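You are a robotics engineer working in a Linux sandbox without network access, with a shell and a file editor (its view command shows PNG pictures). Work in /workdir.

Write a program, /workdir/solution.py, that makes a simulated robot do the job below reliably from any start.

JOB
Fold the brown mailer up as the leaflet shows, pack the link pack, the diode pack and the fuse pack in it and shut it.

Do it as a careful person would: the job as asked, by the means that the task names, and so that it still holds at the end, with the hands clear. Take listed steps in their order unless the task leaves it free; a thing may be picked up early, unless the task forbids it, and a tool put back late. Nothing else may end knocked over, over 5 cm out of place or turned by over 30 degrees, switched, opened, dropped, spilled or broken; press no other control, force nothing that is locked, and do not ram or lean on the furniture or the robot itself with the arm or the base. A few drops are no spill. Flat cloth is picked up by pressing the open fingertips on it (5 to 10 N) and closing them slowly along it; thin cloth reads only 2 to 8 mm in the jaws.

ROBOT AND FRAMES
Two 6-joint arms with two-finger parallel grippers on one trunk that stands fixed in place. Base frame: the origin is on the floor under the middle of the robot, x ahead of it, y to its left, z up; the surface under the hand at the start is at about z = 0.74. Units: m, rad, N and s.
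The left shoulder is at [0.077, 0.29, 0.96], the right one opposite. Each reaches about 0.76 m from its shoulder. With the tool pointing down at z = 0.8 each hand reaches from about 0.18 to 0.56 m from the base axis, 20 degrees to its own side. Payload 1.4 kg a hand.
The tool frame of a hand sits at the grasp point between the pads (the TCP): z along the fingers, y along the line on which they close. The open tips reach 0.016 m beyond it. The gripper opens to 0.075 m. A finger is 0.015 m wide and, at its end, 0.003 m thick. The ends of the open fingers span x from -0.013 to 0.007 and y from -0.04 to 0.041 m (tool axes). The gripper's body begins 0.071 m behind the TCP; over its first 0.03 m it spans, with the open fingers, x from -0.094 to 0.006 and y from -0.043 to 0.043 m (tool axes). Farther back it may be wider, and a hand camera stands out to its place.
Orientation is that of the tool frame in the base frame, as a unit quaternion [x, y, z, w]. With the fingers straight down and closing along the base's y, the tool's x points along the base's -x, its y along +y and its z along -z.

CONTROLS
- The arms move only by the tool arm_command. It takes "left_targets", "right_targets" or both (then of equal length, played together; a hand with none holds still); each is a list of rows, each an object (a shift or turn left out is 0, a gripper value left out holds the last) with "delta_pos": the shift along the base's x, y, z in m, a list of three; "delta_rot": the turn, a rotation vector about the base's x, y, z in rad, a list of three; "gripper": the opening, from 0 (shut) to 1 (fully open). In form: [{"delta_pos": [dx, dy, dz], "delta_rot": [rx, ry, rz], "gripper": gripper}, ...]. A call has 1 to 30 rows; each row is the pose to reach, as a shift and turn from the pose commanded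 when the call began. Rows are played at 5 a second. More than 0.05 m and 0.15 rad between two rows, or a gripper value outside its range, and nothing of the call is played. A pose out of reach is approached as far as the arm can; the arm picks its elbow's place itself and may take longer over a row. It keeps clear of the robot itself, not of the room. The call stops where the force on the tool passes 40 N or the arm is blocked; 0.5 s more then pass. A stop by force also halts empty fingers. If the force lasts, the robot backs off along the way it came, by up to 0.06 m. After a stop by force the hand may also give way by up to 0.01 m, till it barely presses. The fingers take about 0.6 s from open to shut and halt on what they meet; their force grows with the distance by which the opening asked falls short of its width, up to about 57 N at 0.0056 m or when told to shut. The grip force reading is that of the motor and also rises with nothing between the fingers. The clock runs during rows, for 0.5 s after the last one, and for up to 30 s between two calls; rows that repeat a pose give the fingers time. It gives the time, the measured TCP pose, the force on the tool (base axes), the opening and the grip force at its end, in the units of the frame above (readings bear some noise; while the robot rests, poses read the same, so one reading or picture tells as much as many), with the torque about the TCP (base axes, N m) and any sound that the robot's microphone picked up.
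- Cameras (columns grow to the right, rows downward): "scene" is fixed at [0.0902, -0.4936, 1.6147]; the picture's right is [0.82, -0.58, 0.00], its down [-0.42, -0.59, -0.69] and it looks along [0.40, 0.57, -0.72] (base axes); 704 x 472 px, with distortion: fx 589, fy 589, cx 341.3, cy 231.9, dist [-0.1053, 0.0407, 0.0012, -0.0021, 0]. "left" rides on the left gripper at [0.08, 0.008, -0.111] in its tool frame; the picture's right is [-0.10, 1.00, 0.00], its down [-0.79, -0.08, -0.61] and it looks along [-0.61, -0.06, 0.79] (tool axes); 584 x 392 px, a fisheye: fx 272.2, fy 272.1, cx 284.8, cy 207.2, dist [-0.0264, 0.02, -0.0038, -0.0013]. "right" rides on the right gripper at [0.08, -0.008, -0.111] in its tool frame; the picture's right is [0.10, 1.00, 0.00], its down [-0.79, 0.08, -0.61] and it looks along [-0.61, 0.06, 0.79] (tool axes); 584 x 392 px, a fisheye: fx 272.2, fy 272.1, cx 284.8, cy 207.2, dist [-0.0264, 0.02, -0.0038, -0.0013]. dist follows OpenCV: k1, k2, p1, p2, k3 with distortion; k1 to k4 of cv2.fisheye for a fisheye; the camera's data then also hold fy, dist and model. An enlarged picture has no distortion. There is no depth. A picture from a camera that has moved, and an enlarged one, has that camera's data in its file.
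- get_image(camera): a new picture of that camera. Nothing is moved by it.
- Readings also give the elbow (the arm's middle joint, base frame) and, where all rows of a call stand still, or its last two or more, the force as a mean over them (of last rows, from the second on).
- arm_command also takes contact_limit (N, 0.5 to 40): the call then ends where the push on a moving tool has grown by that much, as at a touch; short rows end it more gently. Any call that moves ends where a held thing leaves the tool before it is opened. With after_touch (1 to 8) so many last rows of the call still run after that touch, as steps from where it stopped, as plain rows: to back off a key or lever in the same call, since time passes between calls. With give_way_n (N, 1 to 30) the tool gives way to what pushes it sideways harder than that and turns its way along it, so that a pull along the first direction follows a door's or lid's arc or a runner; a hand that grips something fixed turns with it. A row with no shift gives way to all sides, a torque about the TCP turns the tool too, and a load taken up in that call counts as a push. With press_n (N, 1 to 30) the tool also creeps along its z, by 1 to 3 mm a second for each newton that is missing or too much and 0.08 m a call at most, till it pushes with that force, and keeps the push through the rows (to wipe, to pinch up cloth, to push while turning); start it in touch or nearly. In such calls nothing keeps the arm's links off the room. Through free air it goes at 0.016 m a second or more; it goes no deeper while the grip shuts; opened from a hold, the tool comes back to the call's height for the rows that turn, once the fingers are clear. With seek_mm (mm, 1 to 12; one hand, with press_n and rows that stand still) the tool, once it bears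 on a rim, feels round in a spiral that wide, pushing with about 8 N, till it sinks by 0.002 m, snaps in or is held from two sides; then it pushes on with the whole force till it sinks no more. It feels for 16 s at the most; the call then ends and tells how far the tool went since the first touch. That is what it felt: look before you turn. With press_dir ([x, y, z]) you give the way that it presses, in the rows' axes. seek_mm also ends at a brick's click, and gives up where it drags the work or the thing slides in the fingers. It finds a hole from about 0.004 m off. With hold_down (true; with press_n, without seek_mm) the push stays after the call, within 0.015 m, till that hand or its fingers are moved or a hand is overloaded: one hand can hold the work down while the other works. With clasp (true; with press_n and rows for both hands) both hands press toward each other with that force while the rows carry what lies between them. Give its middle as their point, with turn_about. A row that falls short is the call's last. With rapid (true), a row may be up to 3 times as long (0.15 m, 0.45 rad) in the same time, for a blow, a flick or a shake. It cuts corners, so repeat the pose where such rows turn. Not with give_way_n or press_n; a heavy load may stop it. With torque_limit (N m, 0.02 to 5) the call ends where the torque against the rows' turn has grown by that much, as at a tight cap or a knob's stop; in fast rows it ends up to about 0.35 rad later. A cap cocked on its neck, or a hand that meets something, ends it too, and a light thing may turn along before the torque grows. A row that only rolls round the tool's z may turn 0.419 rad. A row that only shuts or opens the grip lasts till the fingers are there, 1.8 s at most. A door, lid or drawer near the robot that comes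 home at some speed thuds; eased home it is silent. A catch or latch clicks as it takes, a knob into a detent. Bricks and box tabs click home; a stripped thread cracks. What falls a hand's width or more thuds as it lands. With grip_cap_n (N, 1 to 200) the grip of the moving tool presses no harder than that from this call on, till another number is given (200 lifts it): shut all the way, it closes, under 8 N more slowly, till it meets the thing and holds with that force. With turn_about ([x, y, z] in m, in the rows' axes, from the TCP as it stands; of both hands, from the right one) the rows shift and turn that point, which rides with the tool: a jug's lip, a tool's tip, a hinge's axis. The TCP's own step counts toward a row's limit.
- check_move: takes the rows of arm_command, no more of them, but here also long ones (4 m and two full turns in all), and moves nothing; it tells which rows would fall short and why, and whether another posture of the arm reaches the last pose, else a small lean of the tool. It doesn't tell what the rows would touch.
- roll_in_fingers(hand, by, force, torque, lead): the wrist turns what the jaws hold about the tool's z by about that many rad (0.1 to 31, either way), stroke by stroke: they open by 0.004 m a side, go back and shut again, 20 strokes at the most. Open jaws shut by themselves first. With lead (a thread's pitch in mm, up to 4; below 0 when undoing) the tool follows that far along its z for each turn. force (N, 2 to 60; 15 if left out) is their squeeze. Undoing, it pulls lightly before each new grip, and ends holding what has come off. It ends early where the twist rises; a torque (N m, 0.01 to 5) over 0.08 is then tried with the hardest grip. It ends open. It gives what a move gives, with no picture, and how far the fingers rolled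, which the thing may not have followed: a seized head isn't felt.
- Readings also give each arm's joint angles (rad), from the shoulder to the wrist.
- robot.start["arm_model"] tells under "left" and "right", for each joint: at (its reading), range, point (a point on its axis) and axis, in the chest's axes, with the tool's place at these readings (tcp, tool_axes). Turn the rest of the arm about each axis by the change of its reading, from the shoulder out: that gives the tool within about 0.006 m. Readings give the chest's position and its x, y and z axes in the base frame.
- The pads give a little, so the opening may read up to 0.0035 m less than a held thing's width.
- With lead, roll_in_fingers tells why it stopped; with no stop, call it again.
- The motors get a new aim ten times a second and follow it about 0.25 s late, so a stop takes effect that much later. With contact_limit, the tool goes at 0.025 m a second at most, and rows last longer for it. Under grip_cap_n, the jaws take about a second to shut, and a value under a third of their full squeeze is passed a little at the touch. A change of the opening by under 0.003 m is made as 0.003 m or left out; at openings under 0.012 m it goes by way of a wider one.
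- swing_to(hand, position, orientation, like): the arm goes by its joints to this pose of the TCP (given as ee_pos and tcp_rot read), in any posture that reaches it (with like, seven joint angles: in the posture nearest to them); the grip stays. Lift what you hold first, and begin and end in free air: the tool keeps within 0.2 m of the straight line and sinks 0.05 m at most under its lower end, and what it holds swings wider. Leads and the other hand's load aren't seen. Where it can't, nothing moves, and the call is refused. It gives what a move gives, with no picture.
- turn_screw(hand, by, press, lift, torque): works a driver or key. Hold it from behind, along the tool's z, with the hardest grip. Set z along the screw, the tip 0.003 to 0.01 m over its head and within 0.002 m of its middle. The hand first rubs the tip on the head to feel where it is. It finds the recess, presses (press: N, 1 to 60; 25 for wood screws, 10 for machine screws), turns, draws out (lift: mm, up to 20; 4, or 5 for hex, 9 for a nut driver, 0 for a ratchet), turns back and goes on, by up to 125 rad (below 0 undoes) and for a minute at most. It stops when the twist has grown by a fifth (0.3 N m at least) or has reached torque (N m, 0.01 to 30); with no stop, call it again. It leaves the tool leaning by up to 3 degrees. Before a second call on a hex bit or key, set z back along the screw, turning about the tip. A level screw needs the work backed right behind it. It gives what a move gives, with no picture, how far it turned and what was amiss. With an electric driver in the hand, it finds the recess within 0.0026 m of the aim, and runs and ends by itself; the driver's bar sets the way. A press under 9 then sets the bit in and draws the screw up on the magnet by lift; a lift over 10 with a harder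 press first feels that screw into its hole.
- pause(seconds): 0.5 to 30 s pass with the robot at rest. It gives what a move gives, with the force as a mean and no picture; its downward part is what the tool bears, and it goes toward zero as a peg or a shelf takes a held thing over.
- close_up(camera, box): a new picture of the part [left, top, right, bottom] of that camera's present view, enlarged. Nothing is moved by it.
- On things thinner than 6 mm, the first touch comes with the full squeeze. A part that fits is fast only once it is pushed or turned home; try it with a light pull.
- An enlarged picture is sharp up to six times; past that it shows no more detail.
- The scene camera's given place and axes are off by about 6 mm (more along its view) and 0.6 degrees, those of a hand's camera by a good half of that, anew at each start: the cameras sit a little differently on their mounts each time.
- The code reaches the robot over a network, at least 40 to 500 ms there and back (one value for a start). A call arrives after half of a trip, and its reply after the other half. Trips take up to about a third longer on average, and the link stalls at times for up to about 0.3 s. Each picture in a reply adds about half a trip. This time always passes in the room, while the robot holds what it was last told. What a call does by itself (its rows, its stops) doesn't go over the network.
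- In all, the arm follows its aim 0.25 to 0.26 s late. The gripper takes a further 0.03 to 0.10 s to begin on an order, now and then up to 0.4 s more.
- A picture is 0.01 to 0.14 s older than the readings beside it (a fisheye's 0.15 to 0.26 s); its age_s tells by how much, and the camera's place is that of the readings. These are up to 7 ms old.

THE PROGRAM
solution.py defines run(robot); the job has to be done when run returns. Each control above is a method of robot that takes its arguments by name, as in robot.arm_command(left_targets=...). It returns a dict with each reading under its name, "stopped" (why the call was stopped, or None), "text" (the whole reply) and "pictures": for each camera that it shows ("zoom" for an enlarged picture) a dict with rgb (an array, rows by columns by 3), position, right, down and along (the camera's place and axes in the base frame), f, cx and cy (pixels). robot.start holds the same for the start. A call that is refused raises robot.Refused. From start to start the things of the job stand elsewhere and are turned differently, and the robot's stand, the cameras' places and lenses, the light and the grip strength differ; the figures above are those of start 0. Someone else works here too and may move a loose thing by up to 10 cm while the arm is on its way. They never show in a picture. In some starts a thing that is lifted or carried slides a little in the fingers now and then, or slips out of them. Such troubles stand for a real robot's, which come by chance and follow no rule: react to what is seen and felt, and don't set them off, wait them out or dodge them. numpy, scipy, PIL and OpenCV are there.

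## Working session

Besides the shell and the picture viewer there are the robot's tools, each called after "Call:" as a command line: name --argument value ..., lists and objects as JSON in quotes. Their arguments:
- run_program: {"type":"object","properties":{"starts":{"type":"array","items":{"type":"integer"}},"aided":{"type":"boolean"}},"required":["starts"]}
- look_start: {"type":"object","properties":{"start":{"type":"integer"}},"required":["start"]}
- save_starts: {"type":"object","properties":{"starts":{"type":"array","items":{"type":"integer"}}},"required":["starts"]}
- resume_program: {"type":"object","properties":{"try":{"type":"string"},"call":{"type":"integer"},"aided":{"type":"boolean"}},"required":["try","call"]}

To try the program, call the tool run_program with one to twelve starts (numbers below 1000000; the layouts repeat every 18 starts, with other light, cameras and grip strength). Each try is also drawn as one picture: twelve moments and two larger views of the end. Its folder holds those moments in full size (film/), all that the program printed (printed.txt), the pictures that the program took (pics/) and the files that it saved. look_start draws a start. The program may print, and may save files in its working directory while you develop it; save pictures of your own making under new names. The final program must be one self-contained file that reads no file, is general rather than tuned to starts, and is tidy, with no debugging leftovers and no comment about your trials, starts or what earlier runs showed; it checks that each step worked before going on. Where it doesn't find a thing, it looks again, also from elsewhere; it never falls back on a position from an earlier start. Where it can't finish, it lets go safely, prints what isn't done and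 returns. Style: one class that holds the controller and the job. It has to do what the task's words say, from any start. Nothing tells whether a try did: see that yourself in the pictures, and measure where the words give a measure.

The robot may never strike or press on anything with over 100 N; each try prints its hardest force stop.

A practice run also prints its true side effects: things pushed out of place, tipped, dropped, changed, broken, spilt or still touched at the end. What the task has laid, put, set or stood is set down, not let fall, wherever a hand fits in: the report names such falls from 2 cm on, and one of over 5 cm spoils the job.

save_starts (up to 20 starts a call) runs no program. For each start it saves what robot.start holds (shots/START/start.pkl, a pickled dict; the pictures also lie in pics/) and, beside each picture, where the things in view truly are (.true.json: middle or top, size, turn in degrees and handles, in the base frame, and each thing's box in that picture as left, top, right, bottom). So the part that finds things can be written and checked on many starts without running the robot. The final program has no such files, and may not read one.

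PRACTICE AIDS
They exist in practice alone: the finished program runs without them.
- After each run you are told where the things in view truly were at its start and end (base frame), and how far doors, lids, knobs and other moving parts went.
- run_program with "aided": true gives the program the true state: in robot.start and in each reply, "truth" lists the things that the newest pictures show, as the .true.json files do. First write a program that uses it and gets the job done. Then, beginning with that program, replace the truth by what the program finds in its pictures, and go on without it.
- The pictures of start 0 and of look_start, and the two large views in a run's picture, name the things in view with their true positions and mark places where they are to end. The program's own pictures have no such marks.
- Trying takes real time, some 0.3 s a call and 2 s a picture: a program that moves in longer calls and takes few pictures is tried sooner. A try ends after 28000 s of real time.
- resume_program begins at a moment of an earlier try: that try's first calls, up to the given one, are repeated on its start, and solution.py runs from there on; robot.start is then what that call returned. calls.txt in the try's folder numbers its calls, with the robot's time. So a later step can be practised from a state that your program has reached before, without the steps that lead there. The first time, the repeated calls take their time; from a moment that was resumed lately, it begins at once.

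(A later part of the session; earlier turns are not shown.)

```bash
cd /workdir && ls && ls dev && cat dev/lib.py
```

```text
__pycache__
dev
geo.py
pics
runs
shots
solution.py
start0
an1.py
an2.py
b.sh
cal0.py
cal_0.py
cal_4.py
chain.py
core.py
dry.py
e1.py
e10.py
e11.py
e12.py
e13.py
e14.py
e15.py
e16.py
e17.py
e18.py
e19.py
e2.py
e20.py
e21.py
e22.py
e23.py
e24.py
e25.py
e26.py
e27.py
e28.py
e29.py
e3.py
e4.py
e5.py
e6.py
e7.py
e8.py
e9.py
flat.py
lay.py
lib.py
mont.py
plan.py
r.py
rect.py
shape.py
st.py
steps.py
import pickle, time, re
import numpy as np, cv2
from PIL import Image
from scipy.spatial.transform import Rotation as Rot
np.set_printoptions(precision=4, suppress=True, linewidth=200)
D = np.pi / 180
def rv(v): return Rot.from_rotvec(v).as_matrix()
def rx(a): return rv([a * D, 0, 0])
def ry(a): return rv([0, a * D, 0])
def rz(a): return rv([0, 0, a * D])
def log(R): return Rot.from_matrix(R).as_rotvec()
DOWN = np.diag([-1., 1, -1])
def pose(p, R=np.eye(3)):
    T = np.eye(4); T[:3, :3] = R; T[:3, 3] = p; return T
def inv(T): return pose(-T[:3, :3].T @ T[:3, 3], T[:3, :3].T)
def ap(T, P): return np.asarray(P, float) @ T[:3, :3].T + T[:3, 3]
def blend(A, B, s):
    return pose(A[:3, 3] + s * (B[:3, 3] - A[:3, 3]), rv(s * log(B[:3, :3] @ A[:3, :3].T)) @ A[:3, :3])
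HANDS = ('left', 'right')
Q0 = np.array([0, 0, np.pi / 2, np.pi / 2, np.pi / 2, 0])
LO = np.array([-2.583, -1.5359, .0349, -1.5359, .0349, -2.0595]); HI = np.array([3.019, 2.0595, 3.0543, 1.5359, 3.1067, 2.0595])
def chain(h):
    s = 1 if h == 'left' else -1
    P = np.array([[.06, 0, -.0409], [.08, 0, 0], [.08, 0, .264], [.325, 0, .324], [.3645, 0, .25], [.325, 0, .2146], [.281, 0, .0837]]) + [0, .3 * s, .96]
    A = np.array([[0, 0, -s], [0, 1, 0], [0, 1, 0], [0, 1, 0], [s, 0, 0], [0, 0, s]], float)
    return P, A
def rod(a, t):
    K = np.array([[0, -a[2], a[1]], [a[2], 0, -a[0]], [-a[1], a[0], 0]])
    return np.eye(3) + np.sin(t) * K + (1 - np.cos(t)) * K @ K
def fk(h, q, full=False):
    P, A = chain(h); R = DOWN.copy()
    for i in range(6):
        M = rod(A[i], q[i] - Q0[i])
        P[i + 1:] = (P[i + 1:] - P[i]) @ M.T + P[i]; A[i + 1:] = A[i + 1:] @ M.T; R = M @ R
    T = pose(P[6], R)
    return (T, P, A) if full else T
def jac(P, A): return np.vstack([np.cross(A, P[6] - P[:6]).T, A.T])
def ik(h, T, q=None):
    s = 1 if h == 'left' else -1
    w = ap(T, [-.044, 0, -.1663]) - [.06, .3 * s, .96]; az = np.arctan2(w[1], w[0])
    M = rod([0, 0, 1], -az) @ T[:3, :3] @ DOWN; phi = np.arctan2(M[0, 2], M[2, 2])
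    r, z = np.hypot(w[0], w[1]) + .074 * np.sin(phi) - .02, w[2] + .074 * np.cos(phi); a, b = .264, np.hypot(.245, .06)
    c = (r * r + z * z - a * a - b * b) / (2 * a * b); e = np.arccos(np.clip(c, -1, 1))
    q2 = np.arctan2(r, z) - np.arctan2(b * np.sin(e), a + b * np.cos(e)); q3 = e + np.arctan2(.06, .245)
    q = np.array([-s * az, q2, q3, phi - q2 - q3 + np.pi, np.pi / 2 - s * np.arcsin(np.clip(M[1, 2], -1, 1)), s * np.arctan2(M[1, 0], M[1, 1])])
    return np.clip(q, LO, HI), max((LO - q).max(), (q - HI).max(), c - 1)
def campose(p): return pose(p['position'], Rot.from_matrix(np.array([p['right'], p['down'], p['along']]).T).as_matrix())
def project(p, P, C=None):
    C = campose(p) if C is None else C
    X = ap(inv(C), P); x = X[..., :2] / X[..., 2:]
    m = p.get('model'); r2 = (x ** 2).sum(-1, keepdims=True)
    if m == 'fisheye':
        k = p['dist']; rho = np.linalg.norm(X[..., :2], axis=-1, keepdims=True) + 1e-12; t = np.arctan2(rho, X[..., 2:])
        x = X[..., :2] / rho * t * (1 + k[0] * t ** 2 + k[1] * t ** 4 + k[2] * t ** 6 + k[3] * t ** 8)
    elif m == 'radial':
        k1, k2, p1, p2, k3 = p['dist']; a, b = x[..., :1], x[..., 1:]
        x = x * (1 + k1 * r2 + k2 * r2 ** 2 + k3 * r2 ** 3) + np.concatenate([2 * p1 * a * b + p2 * (r2 + 2 * a * a), p1 * (r2 + 2 * b * b) + 2 * p2 * a * b], -1)
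    return x * [p['f'], p.get('fy', p['f'])] + [p['cx'], p['cy']]
class Base:
    def __init__(s, robot):
        s.robot = robot; s.r = robot.start; s.T = {}; s.n = 0; s.log = []; s.truth = {}
        s.take(robot.start)
        s.cmd = {h: s.T[h].copy() for h in HANDS}
        s.grip = {h: min(1, s.r[h + '_grip_width'] / .075) for h in HANDS}
    def take(s, r):
        if 'left_ee_pos' in r:
            s.r = r
            for h in HANDS: s.T[h] = pose(r[h + '_ee_pos'], Rot.from_quat(r[h + '_tcp_rot']).as_matrix())
        for t in r.get('truth', []): s.truth[t['name'].replace('brown mailer ', '')] = t
        s.seen = [t['name'].replace('brown mailer ', '') for t in r.get('truth', [])]
        s.last = r
        return r
    def note(s, tag=''):
        s.log.append(dict(tag=tag, cmd={h: s.cmd[h].copy() for h in HANDS}, read={k: v for k, v in s.r.items() if k not in ('pictures', 'truth', 'text', 'arm_model')}, truth=dict(s.truth), seen=list(s.seen)))
    def save(s): pickle.dump(s.log, open('log.pkl', 'wb'))
    def q(s, h): return np.delete(s.r[h + '_joint angles'], 2)
    def swing(s, h, T):
        q, e = ik(h, T)
        r = s.take(s.robot.swing_to(hand=h, position=T[:3, 3].tolist(), orientation=Rot.from_matrix(T[:3, :3]).as_quat().tolist(), like=np.insert(q, 2, 0).tolist()))
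        s.cmd[h] = T.copy(); return r
    def go(s, left=None, right=None, step=.03, turn=.12, hold=0, **kw):
        """keys: list of pose or (pose, grip); both lists the same length"""
        keys = {h: k for h, k in zip(HANDS, (left, right)) if k is not None}
        keys = {h: (k if isinstance(k, list) else [k]) for h, k in keys.items()}
        keys = {h: [x if isinstance(x, tuple) else (x, None) for x in k] for h, k in keys.items()}
        rows = {h: [] for h in keys}; cur = {h: s.cmd[h] for h in keys}
        for i in range(len(next(iter(keys.values())))):
            n = 1
            for h in keys:
                B = keys[h][i][0]
                n = max(n, int(np.ceil(np.linalg.norm(B[:3, 3] - cur[h][:3, 3]) / step)), int(np.ceil(np.linalg.norm(log(B[:3, :3] @ cur[h][:3, :3].T)) / turn)))
            for h in keys:
                B, g = keys[h][i]
                rows[h] += [(blend(cur[h], B, (j + 1) / n), g) for j in range(n)]; cur[h] = B
        for h in keys: rows[h] += [rows[h][-1]] * hold
        N = len(next(iter(rows.values()))); a = 0; again = 0
        while a < N:
            args = {}; old = dict(s.cmd)
            for h in rows:
                C = s.cmd[h]; L = []; prev = C
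                for i, (T, g) in enumerate(rows[h][a:a + 30]):
                    u = max(np.linalg.norm(T[:3, 3] - prev[:3, 3]) / .0495, np.linalg.norm(log(T[:3, :3] @ prev[:3, :3].T)) / .1495)
                    if u > 1: T = blend(prev, T, 1 / u); rows[h][a + i] = (T, g)
                    prev = T
                    row = dict(delta_pos=(T[:3, 3] - C[:3, 3]).tolist(), delta_rot=log(T[:3, :3] @ C[:3, :3].T).tolist())
                    if g is not None: row['gripper'] = float(g); s.grip[h] = g
                    L.append(row)
                args[h + '_targets'] = L
            r = s.take(s.robot.arm_command(**args, **kw))
            for h in rows: s.cmd[h] = rows[h][a:a + 30][-1][0]
            if any('out of reach' in k for k in r): r['stopped'] = 'SHORT ' + str([v for k, v in r.items() if 'out of reach' in k])
            if r['stopped']:
                print('STOPPED', r['stopped'][:70])
                for h in HANDS: s.cmd[h] = s.T[h].copy()
                if 'left the tool' not in r['stopped'] or again > 3: break
                a += int(re.search(r'row (\d+)', r['stopped'])[1]) - 1; again += 1
                for h in HANDS: rows[h] = rows.get(h, [(old[h], None)] * N); rows[h] = rows[h][:a] + [rows[h][a]] + rows[h][a:]
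                N += 1
            else: a += 30
        return r
    def pic(s, cam, name=None, box=None):
        r = s.take(s.robot.close_up(camera=cam, box=[int(b) for b in box]) if box is not None else s.robot.get_image(camera=cam))
        p = r['pictures']['zoom' if box is not None else cam]
        if name:
            Image.fromarray(p['rgb']).save(name + '.png')
            pickle.dump(dict(p, read={k: v for k, v in s.r.items() if k not in ('pictures', 'truth')}, truth=r.get('truth'), cmd=s.cmd), open(name + '.pkl', 'wb'))
        return p
    def zoom(s, P, half, name=None):
        sc = s.scene
        c = project(sc, np.array(P)); w = half * sc['f'] / np.linalg.norm(np.array(P) - sc['position'])
        return s.pic('scene', name, [max(0, c[0] - w * 1.45), max(0, c[1] - w), min(703, c[0] + w * 1.45), min(471, c[1] + w)])
    def show(s, tag='', hands=HANDS):
        for h in hands:
            E = s.T[h][:3, 3] - s.cmd[h][:3, 3]
            print(f"{tag} t={s.r['t']} {h[0]} p={s.T[h][:3,3]} err={np.round(E*1000,1)} rerr={np.round(log(s.T[h][:3,:3]@s.cmd[h][:3,:3].T)/D,1)} F={s.r[h+'_contact_force']} w={s.r[h+'_grip_width']}")
    def angles(s, tag=''):
        print(tag, {''.join(w[0] for w in n.split()) if ' ' in n else n: t['now'] for n, t in s.truth.items() if 'now' in t and n in s.seen}, [s.truth['brown mailer'][k] for k in ('centre', 'yaw', 'tilt')])
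    def boxpose(s):
        m = s.truth['brown mailer']; return pose([m['centre'][0], m['centre'][1], .74], rz(m['yaw'] + 90))
```

```bash
cd /workdir && cat dev/core.py dev/shape.py dev/cal_0.py
```

```text
DEAD = np.array([.006, .028, .015, .014, .015, .014]); BIAS = np.array([0, .004, .002, .001, 0, 0])
LASH = np.array([.0033, .0012, 0, .002, .0014, .0008]); FLEX = np.array([0, .0009, .001, .008, .005, 0])
KP = np.array([80., 80, 80, 10, 10, 10])
TIP = np.array([.001, 0, .016])
def grav(T, P, A):
    m = [(1.2, (P[1] + P[2]) / 2, 2), (1.0, (P[2] + P[3]) / 2, 3), (.4, P[3], 3), (.4, P[4], 4), (.35, P[5], 5), (.5, ap(T, [-.044, 0, -.09]), 6)]
    return np.array([sum(-9.81 * w * (A[j, 0] * (c - P[j])[1] - A[j, 1] * (c - P[j])[0]) for w, c, n in m if n > j) for j in range(6)])
def hand(p, yaw=0, tx=0, ty=0, at=TIP):
    """tool pose with point `at` at p; fingers lean toward +X by tx and toward +Y by ty; camera towards 180+yaw"""
    R = rv(np.array([ty, -tx, 0]) * D) @ rz(yaw) @ DOWN
    return pose(np.array(p, float) - R @ at, R)
class Core(Base):
    def __init__(s, robot, state=None):
        Base.__init__(s, robot)
        s.off = {h: np.zeros(6) for h in HANDS}; s.qc = {h: s.q(h) for h in HANDS}
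        s.aim = {h: s.T[h].copy() for h in HANDS}; s.qa = {h: s.q(h) for h in HANDS}; s.sg = {h: np.zeros(6) for h in HANDS}; s.push = {h: np.zeros(3) for h in HANDS}
        s.marks = {}
        if state: s.__dict__.update(state)
        else: s.scene = {k: v for k, v in robot.start['pictures']['scene'].items() if k != 'rgb'}
    def take(s, r):
        if r is not s.robot.start: s.n += 1; open('text.txt', 'a').write(f'=== {s.n} {r.get("stopped")}\n' + r.get('text', '') + '\n')
        return Base.take(s, r)
    def snap(s):
        STATES[s.n] = pickle.dumps({k: v for k, v in s.__dict__.items() if k not in ('robot', 'last', 'log', 'r')} | {'r': {k: v for k, v in s.r.items() if k not in ('pictures', 'truth', 'text', 'arm_model')}})
    def mark(s, name=''): s.snap(); print('MARK', name, s.n)
    def qtrue(s, h):
        q = s.q(h); return q + s.off[h] + FLEX * grav(*fk(h, q, True)) - LASH * np.tanh((s.qc[h] - q) / .004)
    def true(s, h): return fk(h, s.qtrue(h))
    def tip(s, h, at=TIP): return ap(inv(s.B) @ s.true(h), at)
    def load(s, h):
        q = s.q(h); T, P, A = fk(h, q, True); e = s.qc[h] - q + BIAS
        tau = KP * np.sign(e) * np.maximum(0, np.abs(e) - DEAD); J = np.cross(A, ap(T, TIP) - P[:6])
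        w = 1 / (KP * DEAD)
        return s.B[:3, :3].T @ np.linalg.lstsq(J * w[:, None], tau * w, rcond=None)[0]
    def jump(s, h, T):
        T = s.B @ T; q, e = ik(h, T); assert e < 1e-3, ('unreachable', h, q, e)
        s.qc[h] = q - s.off[h] - FLEX * grav(*fk(h, q, True)); s.swing(h, fk(h, s.qc[h]))
        s.qa[h] = s.qtrue(h); s.aim[h] = fk(h, s.qa[h]); s.sg[h] = np.zeros(6); s.push[h] = np.zeros(3)
    def travel(s, left=None, right=None, hold=0, **kw): return s.move(left, right, step=.04, turn=.13, hold=hold, joint=True, **kw)
    def move(s, left=None, right=None, step=.012, turn=.08, hold=1, joint=False, **kw):
        keys = {h: k if isinstance(k, list) else [k] for h, k in zip(HANDS, (left, right)) if k is not None}
        keys = {h: [(tuple(x) + (None, None))[:3] if isinstance(x, tuple) else (x, None, None) for x in k] for h, k in keys.items()}
        rows = {h: [] for h in keys}; aims = {h: [] for h in keys}; s.twist = getattr(s, 'twist', {h: np.zeros(3) for h in HANDS})
        for i in range(len(next(iter(keys.values())))):
            goal = {h: s.B @ keys[h][i][0] for h in keys}
            n = max(max(int(np.ceil(np.linalg.norm(goal[h][:3, 3] - s.aim[h][:3, 3]) / step)), int(np.ceil(np.linalg.norm(log(goal[h][:3, :3] @ s.aim[h][:3, :3].T)) / turn)), 1) for h in keys)
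            n = max([n] + [int(np.ceil(np.linalg.norm(s.B[:3, :3] @ np.array(keys[h][i][2], float)[:3] - s.push[h]) / 4)) for h in keys if keys[h][i][2] is not None])
            for h in keys:
                _, g, f = keys[h][i]; f, m = (s.push[h], s.twist[h]) if f is None else np.r_[f, 0, 0, 0][:6].reshape(2, 3) @ s.B[:3, :3].T
                qa = s.qa[h]; qb, e = ik(h, goal[h]); assert e < 0, ('IK short', h, i, round(e, 4), qb, ap(inv(s.B) @ goal[h], TIP))
                for j in range(n):
                    u = (j + 1) / n
                    T = blend(pose(ap(s.aim[h], TIP), s.aim[h][:3, :3]), pose(ap(goal[h], TIP), goal[h][:3, :3]), u) @ pose(-TIP)
                    q, e = ik(h, T, s.qa[h])
                    if joint or e > 0: q, e = qa + u * (qb - qa), -1
                    F, P, A = fk(h, q, True)
                    assert e < 0, ('IK short', h, round(e, 4), q, ap(inv(s.B) @ T, TIP))
                    s.sg[h] = np.clip(s.sg[h] + (q - s.qa[h]) / .002, -1, 1); s.qa[h] = q
                    tau = np.cross(A, ap(F, TIP) - P[:6]) @ (s.push[h] + u * (f - s.push[h])) + A @ (s.twist[h] + u * (m - s.twist[h]))
                    qc = np.clip(q - s.off[h] - FLEX * grav(F, P, A) + (DEAD + LASH) * s.sg[h] - BIAS + tau / KP, LO + .01, HI - .01)
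                    rows[h].append((fk(h, qc), g)); s.qc[h] = qc; aims[h].append((q, s.grip[h] if g is None else g))
                s.aim[h] = goal[h]; s.push[h] = f; s.twist[h] = m
        if type(s.robot).__name__ == 'Fake': s.robot.watch(s, aims)
        r = s.go(**rows, step=.049, turn=.149, hold=hold, **kw)
        if r['stopped']:
            for h in HANDS: s.qc[h] = s.q(h); s.qa[h] = s.qtrue(h); s.aim[h] = s.true(h); s.push[h] = np.zeros(3); s.twist[h] = np.zeros(3)
        s.snap()
        if r['stopped'] and 'contact_limit' not in kw: s.tell('STOP'); raise SystemExit
        return r
    def tell(s, tag='', hands=HANDS, parts=None):
        s.snap(); out = f"#{s.n} {tag:8s}"
        for h in hands:
            out += f" {h[0]} tip={np.round(s.tip(h)*1000,1)} e={np.round((s.tip(h)-ap(inv(s.B)@s.aim[h],TIP))*1000,1)} F={np.round(s.load(h),1)} w={s.r[h+'_grip_width']*1000:.1f},{s.r[h+'_finger_force']}"
        m = s.truth.get('brown mailer')
        if m:
            X = inv(s.B) @ s.boxpose()
            out += f" box={np.round(X[:2,3]*1000).astype(int)},{log(X[:3,:3])[2]/D:.0f},t{m['tilt']}"
        out += ' ' + ' '.join(f"{''.join(w[0] for w in n.split()) if ' ' in n else n}={t['now']:.0f}" for n, t in s.truth.items() if 'now' in t and n in s.seen and abs(t['now']) > .5)
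        print(' '.join(out.split()).replace('[ ', '['))
    def shot(s, name, p=(0, 0, .03), half=.11): return s.zoom(ap(s.B, p), half, name)
STATES = {}
def run(robot):
    try: main(robot)
    except SystemExit: pass
    finally: pickle.dump(STATES, open('states.pkl', 'wb'))
def stiff(s, h):
    T, P, A = fk(h, s.qa[h], True); J = np.cross(A, ap(T, TIP) - P[:6]) @ s.B[:3, :3]
    return np.linalg.inv(J.T @ (J / KP[:, None]))
def err(s, h): return ap(inv(s.B) @ s.aim[h], TIP) - s.tip(h)
def need(s, h, gain=1.): return s.B[:3, :3].T @ s.push[h] + gain * s.stiff(h) @ s.err(h)
Core.stiff = stiff; Core.err = err; Core.need = need
def _m(p): return [(x, -y) for x, y in p[::-1]]
def _sym(p): return p + _m(p)
_ear = [(59.5, 100), (119, 100), (117.5, 126), (103, 152.5), (64, 152.5), (59.5, 148)]
_wing = [(123, 92), (223, 92), (204, 147), (168, 147), (145, 131), (130, 115), (124, 100)]
PANELS = {'floor': (None, None, None, _sym([(56.5, 103), (-56.5, 103)])),
          'fw': ('floor', (-56.5, 0), (0, 1), _sym([(-56.5, 100), (-121.5, 100)])),
          'bw': ('floor', (56.5, 0), (0, -1), _sym([(121.8, 100), (56.5, 100)])),
          'lid': ('bw', (121.8, 0), (0, -1), _sym([(230.5, 92), (121.8, 92)])),
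          'tuck': ('lid', (230.5, 0), (0, -1), _sym([(288.5, 67.5), (285.8, 77.5), (278.5, 84.8), (268.5, 87.5), (230.5, 87.5)]))}
for _s, _k in ((1, 'l'), (-1, 'r')):
    _f = (lambda p: p) if _s > 0 else _m
    PANELS[_k + 'fe'] = ('fw', (0, 100 * _s), (_s, 0), _f([(-x, y) for x, y in _ear[::-1]]))
    PANELS[_k + 'be'] = ('bw', (0, 100 * _s), (_s, 0), _f(_ear))
    PANELS[_k + 'ow'] = ('floor', (0, 103.2 * _s), (_s, 0), _f([(-57.5, 103.2), (57.5, 103.2), (57.5, 168.3), (-57.5, 168.3)]))
    PANELS[_k + 'wt'] = (_k + 'ow', (0, 168.3 * _s), (_s, 0), _f([(-54, 168.3), (54, 168.3), (54, 175), (-54, 175)]))
    PANELS[_k + 'iw'] = (_k + 'wt', (0, 175 * _s), (_s, 0), _f([(-54, 175), (54, 175), (51, 237.5), (-51, 237.5)]))
    PANELS[_k + 'lw'] = ('lid', (0, 92 * _s), (_s, 0), _f(_wing))
def frames(ang):
    F = {}
    for n, (par, piv, ax, poly) in PANELS.items():
        if par is None: F[n] = np.eye(4); continue
        c = np.array([piv[0], piv[1], 1.5]) / 1000; R = rod([*ax, 0], ang.get(n, 0) * D)
        F[n] = F[par] @ pose(c - R @ c, R)
    return F
def corners(n, z=1.5): return np.array([(x, y, z) for x, y in PANELS[n][3]]) / 1000
def on(ang, n, x, y, z=1.5): return ap(frames(ang)[n], np.array([x, y, z]) / 1000)
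def begin(robot):
    s=Core(robot)
    s.B=s.boxpose()@pose([-.0029,-.0006,0])
    s.off={'left':np.array([-0.0112, -0.0121, 0.0047, 0.0009, -0.0279, -0.0542]),'right':np.array([-0.0047, -0.0032, -0.0054, 0.0194, 0.0073, -0.0238])}
    return s
```

```bash
cd /workdir && cat dev/chain.py; cat dev/e26.py; cat dev/e28.py
```

```text
Z=np.array([0,0,1.]); MIR=np.diag([1,-1,1,1.]); K={'left':1,'right':-1}
def real(s): return type(s.robot).__name__!='Fake'
def up(T,z): return pose([0,0,z])@T
def back(T,d): return T@pose([0,0,-d])
def sided(h,T): return T if h=='right' else MIR@T@MIR
def face(F,x,y,ang,flip=1):
    z=np.array([np.cos(ang*D),np.sin(ang*D),0]); yy=np.array([0,0,flip]); R=np.c_[np.cross(yy,z),yy,z]
    return F@pose(np.array([x,y,1.5])/1000-R@TIP,R)
def fix(s): s.B=s.boxpose()@pose([-.0012,0,0])
def here(s,h): return inv(s.B)@s.aim[h]
def soft(T,g=None,d=(0,0,1)): return [(pose(np.array(d)*z)@T,g) for z in(.012,.007,.003,0)]
def finger(w,sides=(1,-1)):
    z=np.linspace(.016,-.052,35); L=[-.052,-.035,-.01,.016]; x=np.interp(z,L,[-.085,-.05,-.027,-.005]); t=np.interp(z,L,[.026,.018,.007,.003])
    return np.vstack([np.c_[.007+u*(x-.007),k*(w/2+v*t),z] for k in sides for u in(0,.25,.5,.75,1) for v in(0,1)])
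def against(T,F,n,w=0,sides=(1,-1)):
    X=ap(inv(F[n])@T,finger(w,sides)); poly=corners(n)[:,:2].astype(np.float32)
    m=np.array([cv2.pointPolygonTest(poly*1000,(float(p[0]*1000),float(p[1]*1000)),False)>=0 for p in X])
    return pose(-F[n][:3,2]*X[m,2].max())@T
def ground(T,w=0,z=.003): return up(T,z-ap(T,finger(w))[:,2].min())
def across(p,ty,tx,at=TIP):
    R=rx(ty)@ry(-tx)@DOWN; return pose(np.array(p,float)-R@at,R)
def now(s,n): return s.truth[{'fw':'front wall','bw':'back wall','lid':'lid','tuck':'tuck flap'}.get(n) or {'l':'left ','r':'right '}[n[0]]+{'fe':'front ear','be':'back ear','ow':'outer wall','wt':'wall top','iw':'inner wall','lw':'lid wing'}[n[1:]]]['now']
def check(s,**lim):
    if real(s) and any(now(s,n)<v for n,v in lim.items()): print('CHECK FAILED',lim); raise SystemExit
def drag(s,x,y):
    X=inv(s.B)@pose([x,y,.74]); H={h:hand([0,k*.135,.003],0,10,-k*10) for h,k in K.items()}
    for h in HANDS: s.jump(h,up(H[h],.08))
    s.move(**{h:[(up(H[h],.008),0),(up(H[h],.004),0),(H[h],0,[0,0,-2]),(H[h],0,[0,0,-6])] for h in HANDS},step=.015,hold=0)
    f={h:(X@H[h]-H[h])[:3,3] for h in HANDS}; f={h:2.4*f[h]/np.linalg.norm(f[h])-6*Z for h in HANDS}
    s.move(**{h:[(H[h],0,f[h]),(X@H[h],0,f[h]),(X@H[h],0,-6*Z),(X@H[h],0,0*Z),(up(X@H[h],.05),0)] for h in HANDS},step=.008); s.tell('dragged')
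    if not real(s): s.truth['brown mailer'].update(centre=[x,y,.741],yaw=-90)
    fix(s)
def pinch(s,jobs,rho,gap=.01):
    J={}
    for h,(P,out,width,yaw,tx,ty) in jobs.items():
        P=np.array(P); out=np.array(out); J[h]=dict(P=P,out=out,axis=np.cross(out,Z),side=-np.sign(hand(P,yaw,tx,ty)[:3,1]@out),edge=P@out+width,o=(yaw,tx,ty))
    toe=lambda h,w:np.array([.001,J[h]['side']*(w/2+.001),.016])
    def G(h,a,w):
        j=J[h]; R=rod(j['axis'],a*D); return pose(j['P']-R@j['P'],R)@hand(j['P'],*j['o'],toe(h,w))
    def go(f,**kw): s.move(**{h:f(h) for h in J},**kw)
    s.travel(**{h:(up(G(h,4,.075),.04),1) for h in J}); go(lambda h:up(G(h,4,.075),.008),hold=0)
    go(lambda h:[(G(h,4,.075),1,[0,0,-2])]*2+[(G(h,4,.075),1,[0,0,-14])],step=.004,hold=0); s.tell('press',J)
    for h,j in J.items():
        if real(s): j['P'][:2]=s.tip(h,toe(h,.075))[:2]
        j['w']=min(.075,j['edge']+gap-j['P']@j['out']-.001)
    go(lambda h:[(G(h,4,J[h]['w']),J[h]['w']/.075)]*2+[(G(h,-2.5,J[h]['w']),J[h]['w']/.075,[0,0,-22])],grip_cap_n=20)
    go(lambda h:(G(h,-2.5,J[h]['edge']-J[h]['P']@J[h]['out']),0),hold=4,grip_cap_n=10); s.tell('shut',J)
    w={h:s.r[h+'_grip_width'] for h in J}
    go(lambda h:[(G(h,a,w[h]),0) for a in np.linspace(0,rho,5)],turn=.08,hold=3); s.tell('roll',J)
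    go(lambda h:[(G(h,rho,.075),1,[0,0,-10])]*3+[(G(h,30,.075),1,[0,0,0]),(up(G(h,24,.075),.006),1),(up(G(h,24,.075),.045),1)],hold=0,step=.02); s.tell('rest',J)
def hold(s,h,T,F=15,g=0):
    s.move(**{h:[(up(T,.03),g),(up(T,.008),g),(up(T,.004),g),(T,g,[0,0,-2]),(T,g,[0,0,-F])]},step=.02,hold=0,grip_cap_n=20); s.tell('hold',[h])
def unhold(s,h,more=()):
    T=here(s,h); s.move(**{h:[(T,None,[0,0,0]),up(T,.085)]+list(more)},step=.03,turn=.13,hold=0)
def frontwall(s,a0=17):
    w=.045; at=np.array([.001,w/2,.016]); g=w/.075; h='right'
    def P(a,d=0):
        tx=np.interp(a,[17,65,110],[20,20,0]); F=frames({'fw':a})['fw']
        T=hand(ap(F,[-.1215,-.062,0]),90,tx,32,at)@pose([0,0,np.interp(a,[17,30],[.012,.016])]) if a<90-tx else hand(ap(F,[-.1065,-.055,0]),90,tx,32,at)
        return pose([-d,0,0])@T
    f=lambda a:ry(a)@[0,0,1.4+.021*a]+(ry(70)@[0,0,1.5] if a<60 else 0)
    H=hand([.040,.045,.003],-90,0,-36); s.held=('fw','rfe')
    s.travel(right=(up(P(a0,.014),.06),g),left=(up(H,.06),.3)); hold(s,'left',H,F=25,g=.3)
    s.move(right=soft(P(a0,.014),g),step=.02,hold=0)
    s.move(right=[(P(a),g,f(a)) for a in(a0,30,45,60,75,90,105,120)],step=.007,hold=0); s.tell('p120',[h]); cur=120
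    for a in (137,151,151):
        F=ry(a-cur)@s.need(h)+ry(a)@[0,0,.08*(a-cur)]; F*=min(1,13/np.linalg.norm(F))
        s.move(right=(P(a),g,F),step=.006); cur=a
    s.take(s.robot.pause(seconds=10)); s.tell('held',[h])
    s.move(right=[(P(a),g,f(a)*k) for a,k in((135,.6),(120,.4),(100,.1),(75,0))]+[(up(back(P(75),.04),.01),g)],step=.015,hold=0); s.tell('free',[h]); s.ang.update(fw=88,lfe=-14,rfe=-14); s.held=()
def FW(t): return pose([-.0565,0,.345*np.sin(t*D)],ry(.7*t))@hand([0,.06,.046],-90,0,-30)
def lidgrip(h,a,g=0,x=162,y=83,ang=122): return sided(h,face(frames({'bw':a,'rlw':g})['rlw'],x,-y,ang))
def backwall(s):
    h='right'; W=lambda a,g,ang=100:lidgrip(h,a,g,178,110,ang); t=17
    T=face(frames({'bw':8,'lid':-13,'rlw':32})['rlw'],178,-112,80); T=ground(pose([-.002,-.114,0]-(ap(T,[.001,0,.016])-[.178,0,0])*[1,1,0])@T,.06,.006)
    s.held=('fw',); s.travel(right=(pose([0,-.06,.06])@T,.8)); unhold(s,'left',[(up(FW(0),.05),.6),(FW(0),.6)])
    s.move(left=(FW(0),0),hold=3,grip_cap_n=200); s.tell('grip',['left']); s.held=tuple(PANELS)
    s.move(left=[FW(5),FW(t)],right=[pose([0,-.06,.03])@T,pose([0,-.055,.005])@T],step=.015); s.tell('lifted',['left'])
    s.move(right=T,step=.015,hold=0); s.tell('fork',[h])
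    s.move(left=[FW(t*.5),FW(0)],right=[W(12,27,86),W(27,22)],step=.015); s.move(right=(W(27,22),0),hold=3,grip_cap_n=200); s.tell('grip')
    if real(s) and s.r['right_grip_width']<.0005: raise SystemExit
    H=hand([-.008,0,.003],-90,10,-16); s.ang.update(bw=20,rlw=26); s.held=('rlw',)
    s.move(left=[(FW(0),.3)]*3+[(up(FW(0),.045),.3),(up(H,.085),0)],step=.025,hold=0); hold(s,'left',H,F=16); fix(s)
    p=s.tip(h); y=1000*(-p[1]-.092)/np.cos(22*D)+92; x=121.8+1000*np.hypot(p[0]-.0565,p[2])-65.3; print('grip at',x,y)
    if not real(s): x,y=178,110
    W=lambda a,g:lidgrip(h,a,g,x,y,100); f=lambda a:ry(-a)@[-.5,0,.7+.012*a]; s.ang['bw']=80
    s.move(right=[(W(a,g),0,f(a)) for a,g in((40,20),(60,15),(80,8))]+[(W(82,7),0,[-2,0,-8])],step=.012); s.tell('a82',[h]); s.ang['rlw']=7
    s.held=('floor',); unhold(s,'left',[hand([-.04,.2,.12],-60,10,-25)]); s.held=('rlw',)
    s.move(right=(W(86,4),0,[-1.5,0,-8])); s.tell('a86',[h]); s.ang['bw']=86; s.held=(); fix(s)
def earpose(h,wall,t):
    k=K[h]; n=h[0]+wall[0]+'e'; I=lambda *v:np.interp(t,[0,45,100,140],v); F=frames({wall:87,n:t})
    p=ap(F[n],[(.0565+.014)*(1 if wall=='bw' else -1),k*.138,0])
    T=hand(p,-k*I(90,80,76,80),I(-2,5,8,2),-k*I(35,40,42,43)) if wall=='fw' else hand(p,k*I(20,32,42,45),I(2,21,32,39),-k*I(43,42,40,38))
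    return against(T,F,n),F[n][:3,2]
def ear(s,h,wall,top=140,secs=4):
    P=lambda t:earpose(h,wall,t)[0]; f=lambda t:earpose(h,wall,t)[1]*(.4+.016*t); k=K[h]; n=h[0]+wall[0]+'e'
    S=P(-36 if wall=='fw' else -24); S=[pose([-.01,k*.045,.05])@S,pose([0,k*.03,.02])@S,S]
    s.travel(**{h:(S[0],0)}); s.held=(n,); s.move(**{h:S[1:]},step=.025,hold=0)
    s.move(**{h:[(P(t),0,f(t)) for t in np.linspace(-10,top,10)]},step=.01,turn=.12,hold=int(secs*5)); s.tell('ear',[h]); s.ang[n]=80
    s.move(**{h:[(P(t),0,f(t)*u) for t,u in((120,.4),(95,0),(70,0))]+[pose([0,k*.05,.06])@P(70)]},step=.02,turn=.14,hold=0); s.tell('rest',[h]); s.held=()
def takelid(s,h,V=18):
    k=K[h]; off=lambda T,k,y,z:pose([0,k*y,z])@T
    T=lidgrip(h,86); s.travel(**{h:[(pose([-.04,0,0])@off(T,k,.06,.09),.6),off(T,k,.055,.08)]}); s.held=(h[0]+'lw','lid')
    s.move(**{h:[back(T,.02),T]},step=.025,hold=0); s.move(**{h:(T,0)},hold=3,grip_cap_n=200); s.tell('lid',[h])
    o=HANDS[h=='left']; U=here(s,o); s.held=('llw','rlw','lid')
    s.move(**{h:(T,0,[-2,0,-V]),o:(U,0,[0,0,0])},hold=0)
    s.move(**{o:[(U,.5)]*3+[(off(U,-k,.055,.08),.5)]},step=.025,hold=0); s.tell('swap'); s.held=()
def vee(h,phi,psi,r,ty,tx,w=None,X=-.006):
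    k=K[h]; c=h[0]; wt=np.interp(psi,[180,232,255,270],[12,14,44,60]); F=frames({c+'ow':phi,c+'wt':wt,c+'iw':psi-phi-wt})
    B=ap(F[c+'iw'],[X,k*(.175+r),0]); w=(.1047-k*B[1])/np.cos(ty*D) if w is None else w
    T=across(B,-k*ty,tx,np.array([.001,-k*w/2,.016])); f=F[c+'iw'][:3,2]*np.clip((psi-phi-20)/40,0,2.5)
    return T,min(1,w/.075),f+[0,-k*(3.5 if phi>=90 else 0)*min(1,(psi-170)/50),0]
def heard(s): return ' '.join(l for l in s.last['text'].split('\n') if l.startswith('heard'))
def side(s,h):
    k=K[h]; c=h[0]; tx=lambda psi:np.interp(psi,[30,80,180],[12,30,44]); X=lambda psi:np.interp(psi,[30,150],[.004,.021])
    def G(phi,psi,ty,d,out=0):
        F=frames({c+'ow':phi,c+'wt':(psi-phi-20)*.2,c+'iw':(psi-phi)*.8+4}); E=ap(F[c+'iw'],[X(psi),k*.2375,0])
        return pose([0,k*out,0])@across(E,-k*ty,tx(psi),np.array([-.004,-k*(.003+.154*d),.016-d]))
    def P(phi,psi,r,ty,w,f):
        F=frames({c+'ow':phi,c+'wt':(psi-phi-20)*.2,c+'iw':(psi-phi)*.8+4})
        T=across(ap(F[c+'iw'],[X(psi),k*(.175+r),0]),-k*ty,tx(psi),np.array([.001,-k*w/2,.016]))
        return against(T,F,c+'iw',w,(-k,)),w/.075,F[c+'iw'][:3,2]*f+[0,-k*.5,0]
    V=lambda psi,r,ty:vee(h,90,psi,r,ty,44,X=.021)
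    def W(z,g,F): T=across([.021,k*.1,z],0,44); return T,g,np.r_[-F*Z,np.cross(T[:3,:3]@[.005,0,-.087],-F*Z)]
    S=G(0,21,22,.016,.011); s.travel(**{h:(up(pose([0,-k*.005,0])@S,.05),0)}); s.held=(c+'ow',c+'wt',c+'iw'); s.move(**{h:[up(S,.015),S]},step=.015,hold=0)
    s.move(**{h:[(G(*a),0,[0,-k*1.4,.7]) for a in((0,22,23,.016),(8,38,25,.018),(22,58,28,.02))]+[P(*a) for a in((40,82,.044,32,0,1.1),(58,106,.042,34,.02,1.2))]},step=.01,hold=0); s.tell('106',[h])
    s.move(**{h:[P(*a) for a in((76,130,.042,30,.06,1.2),(88,152,.043,26,.075,1.3))]},step=.01,hold=0); s.tell('152',[h]); s.held+=(c+'fe',c+'be')
    s.move(**{h:[V(185,.043,25),V(205,.043,22),V(230,.044,15)]},step=.008,hold=0,grip_cap_n=10); s.tell('230',[h])
    T,_,f=V(255,.046,4); s.move(**{h:[(T,.22,f),W(.016,.17,5),W(.012,.17,12)]},step=.006,hold=2); s.tell('p12',[h]); ok=heard(s)
    for F in(17,22):
        if 'click' in ok: break
        s.move(**{h:W(.009,0,F)},hold=4); ok=heard(s); s.tell('p%d'%F,[h]); print(ok,s.r[h+'_contact_force'])
    T=W(.012,0,0)[0]; s.move(**{h:[(T,.35,np.zeros(6)),(up(T,.02),.35),(up(T,.085),.35)]},step=.025); s.tell('free',[h]); s.shot('side'+c,(0,k*.05,.04),.14); s.ang.update({c+'ow':90,c+'wt':90,c+'iw':90}); s.held=()
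def frontear(s,h,top=150,secs=4):
    n=h[0]+'fe'; E=lambda t:sided(h,face(frames({'fw':86,'rfe':t})['rfe'],-96,-131,-14)); f=lambda t:frames({'fw':86,n:t})[n][:3,2]*(.4+.007*t)
    S=pose(ap(E(-8),TIP)-ap(E(32),TIP))@E(32); s.ang[n]=-12
    s.travel(**{h:(up(S,.06),.55)}); s.move(**{h:S},step=.02,hold=0); s.held=(n,)
    s.move(**{h:[(S,.2),(blend(S,E(32),.5),0),(E(32),0)]},hold=2,grip_cap_n=200); s.tell('eargrip',[h])
    s.move(**{h:[(E(t),0,f(t)) for t in np.linspace(40,top,7)]},step=.012,turn=.13,hold=int(secs*5)); s.tell('ear',[h]); s.ang[n]=85
    s.move(**{h:[(E(120),0,f(120)*.4),(E(88),0,0*Z),(E(88),.25),(E(88),.25),(up(E(88),.045),.25)]},step=.02,turn=.14,hold=0); s.tell('rest',[h]); s.held=()
def straighten(s,h,V=18,H=2.5):
    if not real(s): return
    F0=frames({'bw':now(s,'bw'),'lid':now(s,'lid')})['lid']; F1=frames({'bw':88,'lid':2})['lid']; T=here(s,h); s.B=s.B
    s.move(**{h:(F1@inv(F0)@T,0,[-H,0,-V])}); s.tell('straight',[h])
def main(robot):
    s=begin(robot); s.ang={}; s.held=()
    drag(s,.375,.045); s.travel(right=hand([0,-.2,.08],0,10,10)); s.held=('liw','riw','low','row','lwt','rwt')
    for h,k in K.items():
        pinch(s,{h:([-.008,k*.171,.003],[0,k,0],.0665,0,10,0)},48); fix(s)
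        if k>0: s.travel(left=hand([0,.2,.12],-40,10,-20))
    check(s,riw=12,liw=12); s.ang.update(liw=20,riw=20); s.held=('fw','floor')
    pinch(s,{'right':([-.052,-.06,.003],[-1,0,0],.069,90,0,20)},44); fix(s); check(s,fw=12)
    frontwall(s); check(s,fw=75); fix(s); backwall(s); check(s,bw=70)
    ear(s,'left','bw'); ear(s,'left','fw'); s.shot('ears',(0,0,.05),.2); fix(s)
    takelid(s,'left'); fix(s)
    ear(s,'right','bw'); ear(s,'right','fw'); s.shot('ears2',(0,0,.05),.2); fix(s); check(s,fw=70,rfe=60,rbe=60)
    side(s,'right')
def main(robot):
    s=begin(robot); s.ang.update(fw=88,lfe=-14,rfe=-14,bw=86); fix(s); straighten(s,'left'); fix(s)
    ear(s,'right','bw',135,3); frontear(s,'right'); fix(s); check(s,fw=70,rfe=60,rbe=60)
    side(s,'right'); check(s,row=80,rwt=60); fix(s)
    takelid(s,'right'); fix(s); straighten(s,'right'); fix(s)
    ear(s,'left','bw',135,3); frontear(s,'left'); s.shot('ears2',(0,0,.05),.2); fix(s); check(s,fw=70,lfe=60,lbe=60)
    side(s,'left'); check(s,low=80,lwt=60); fix(s)
```

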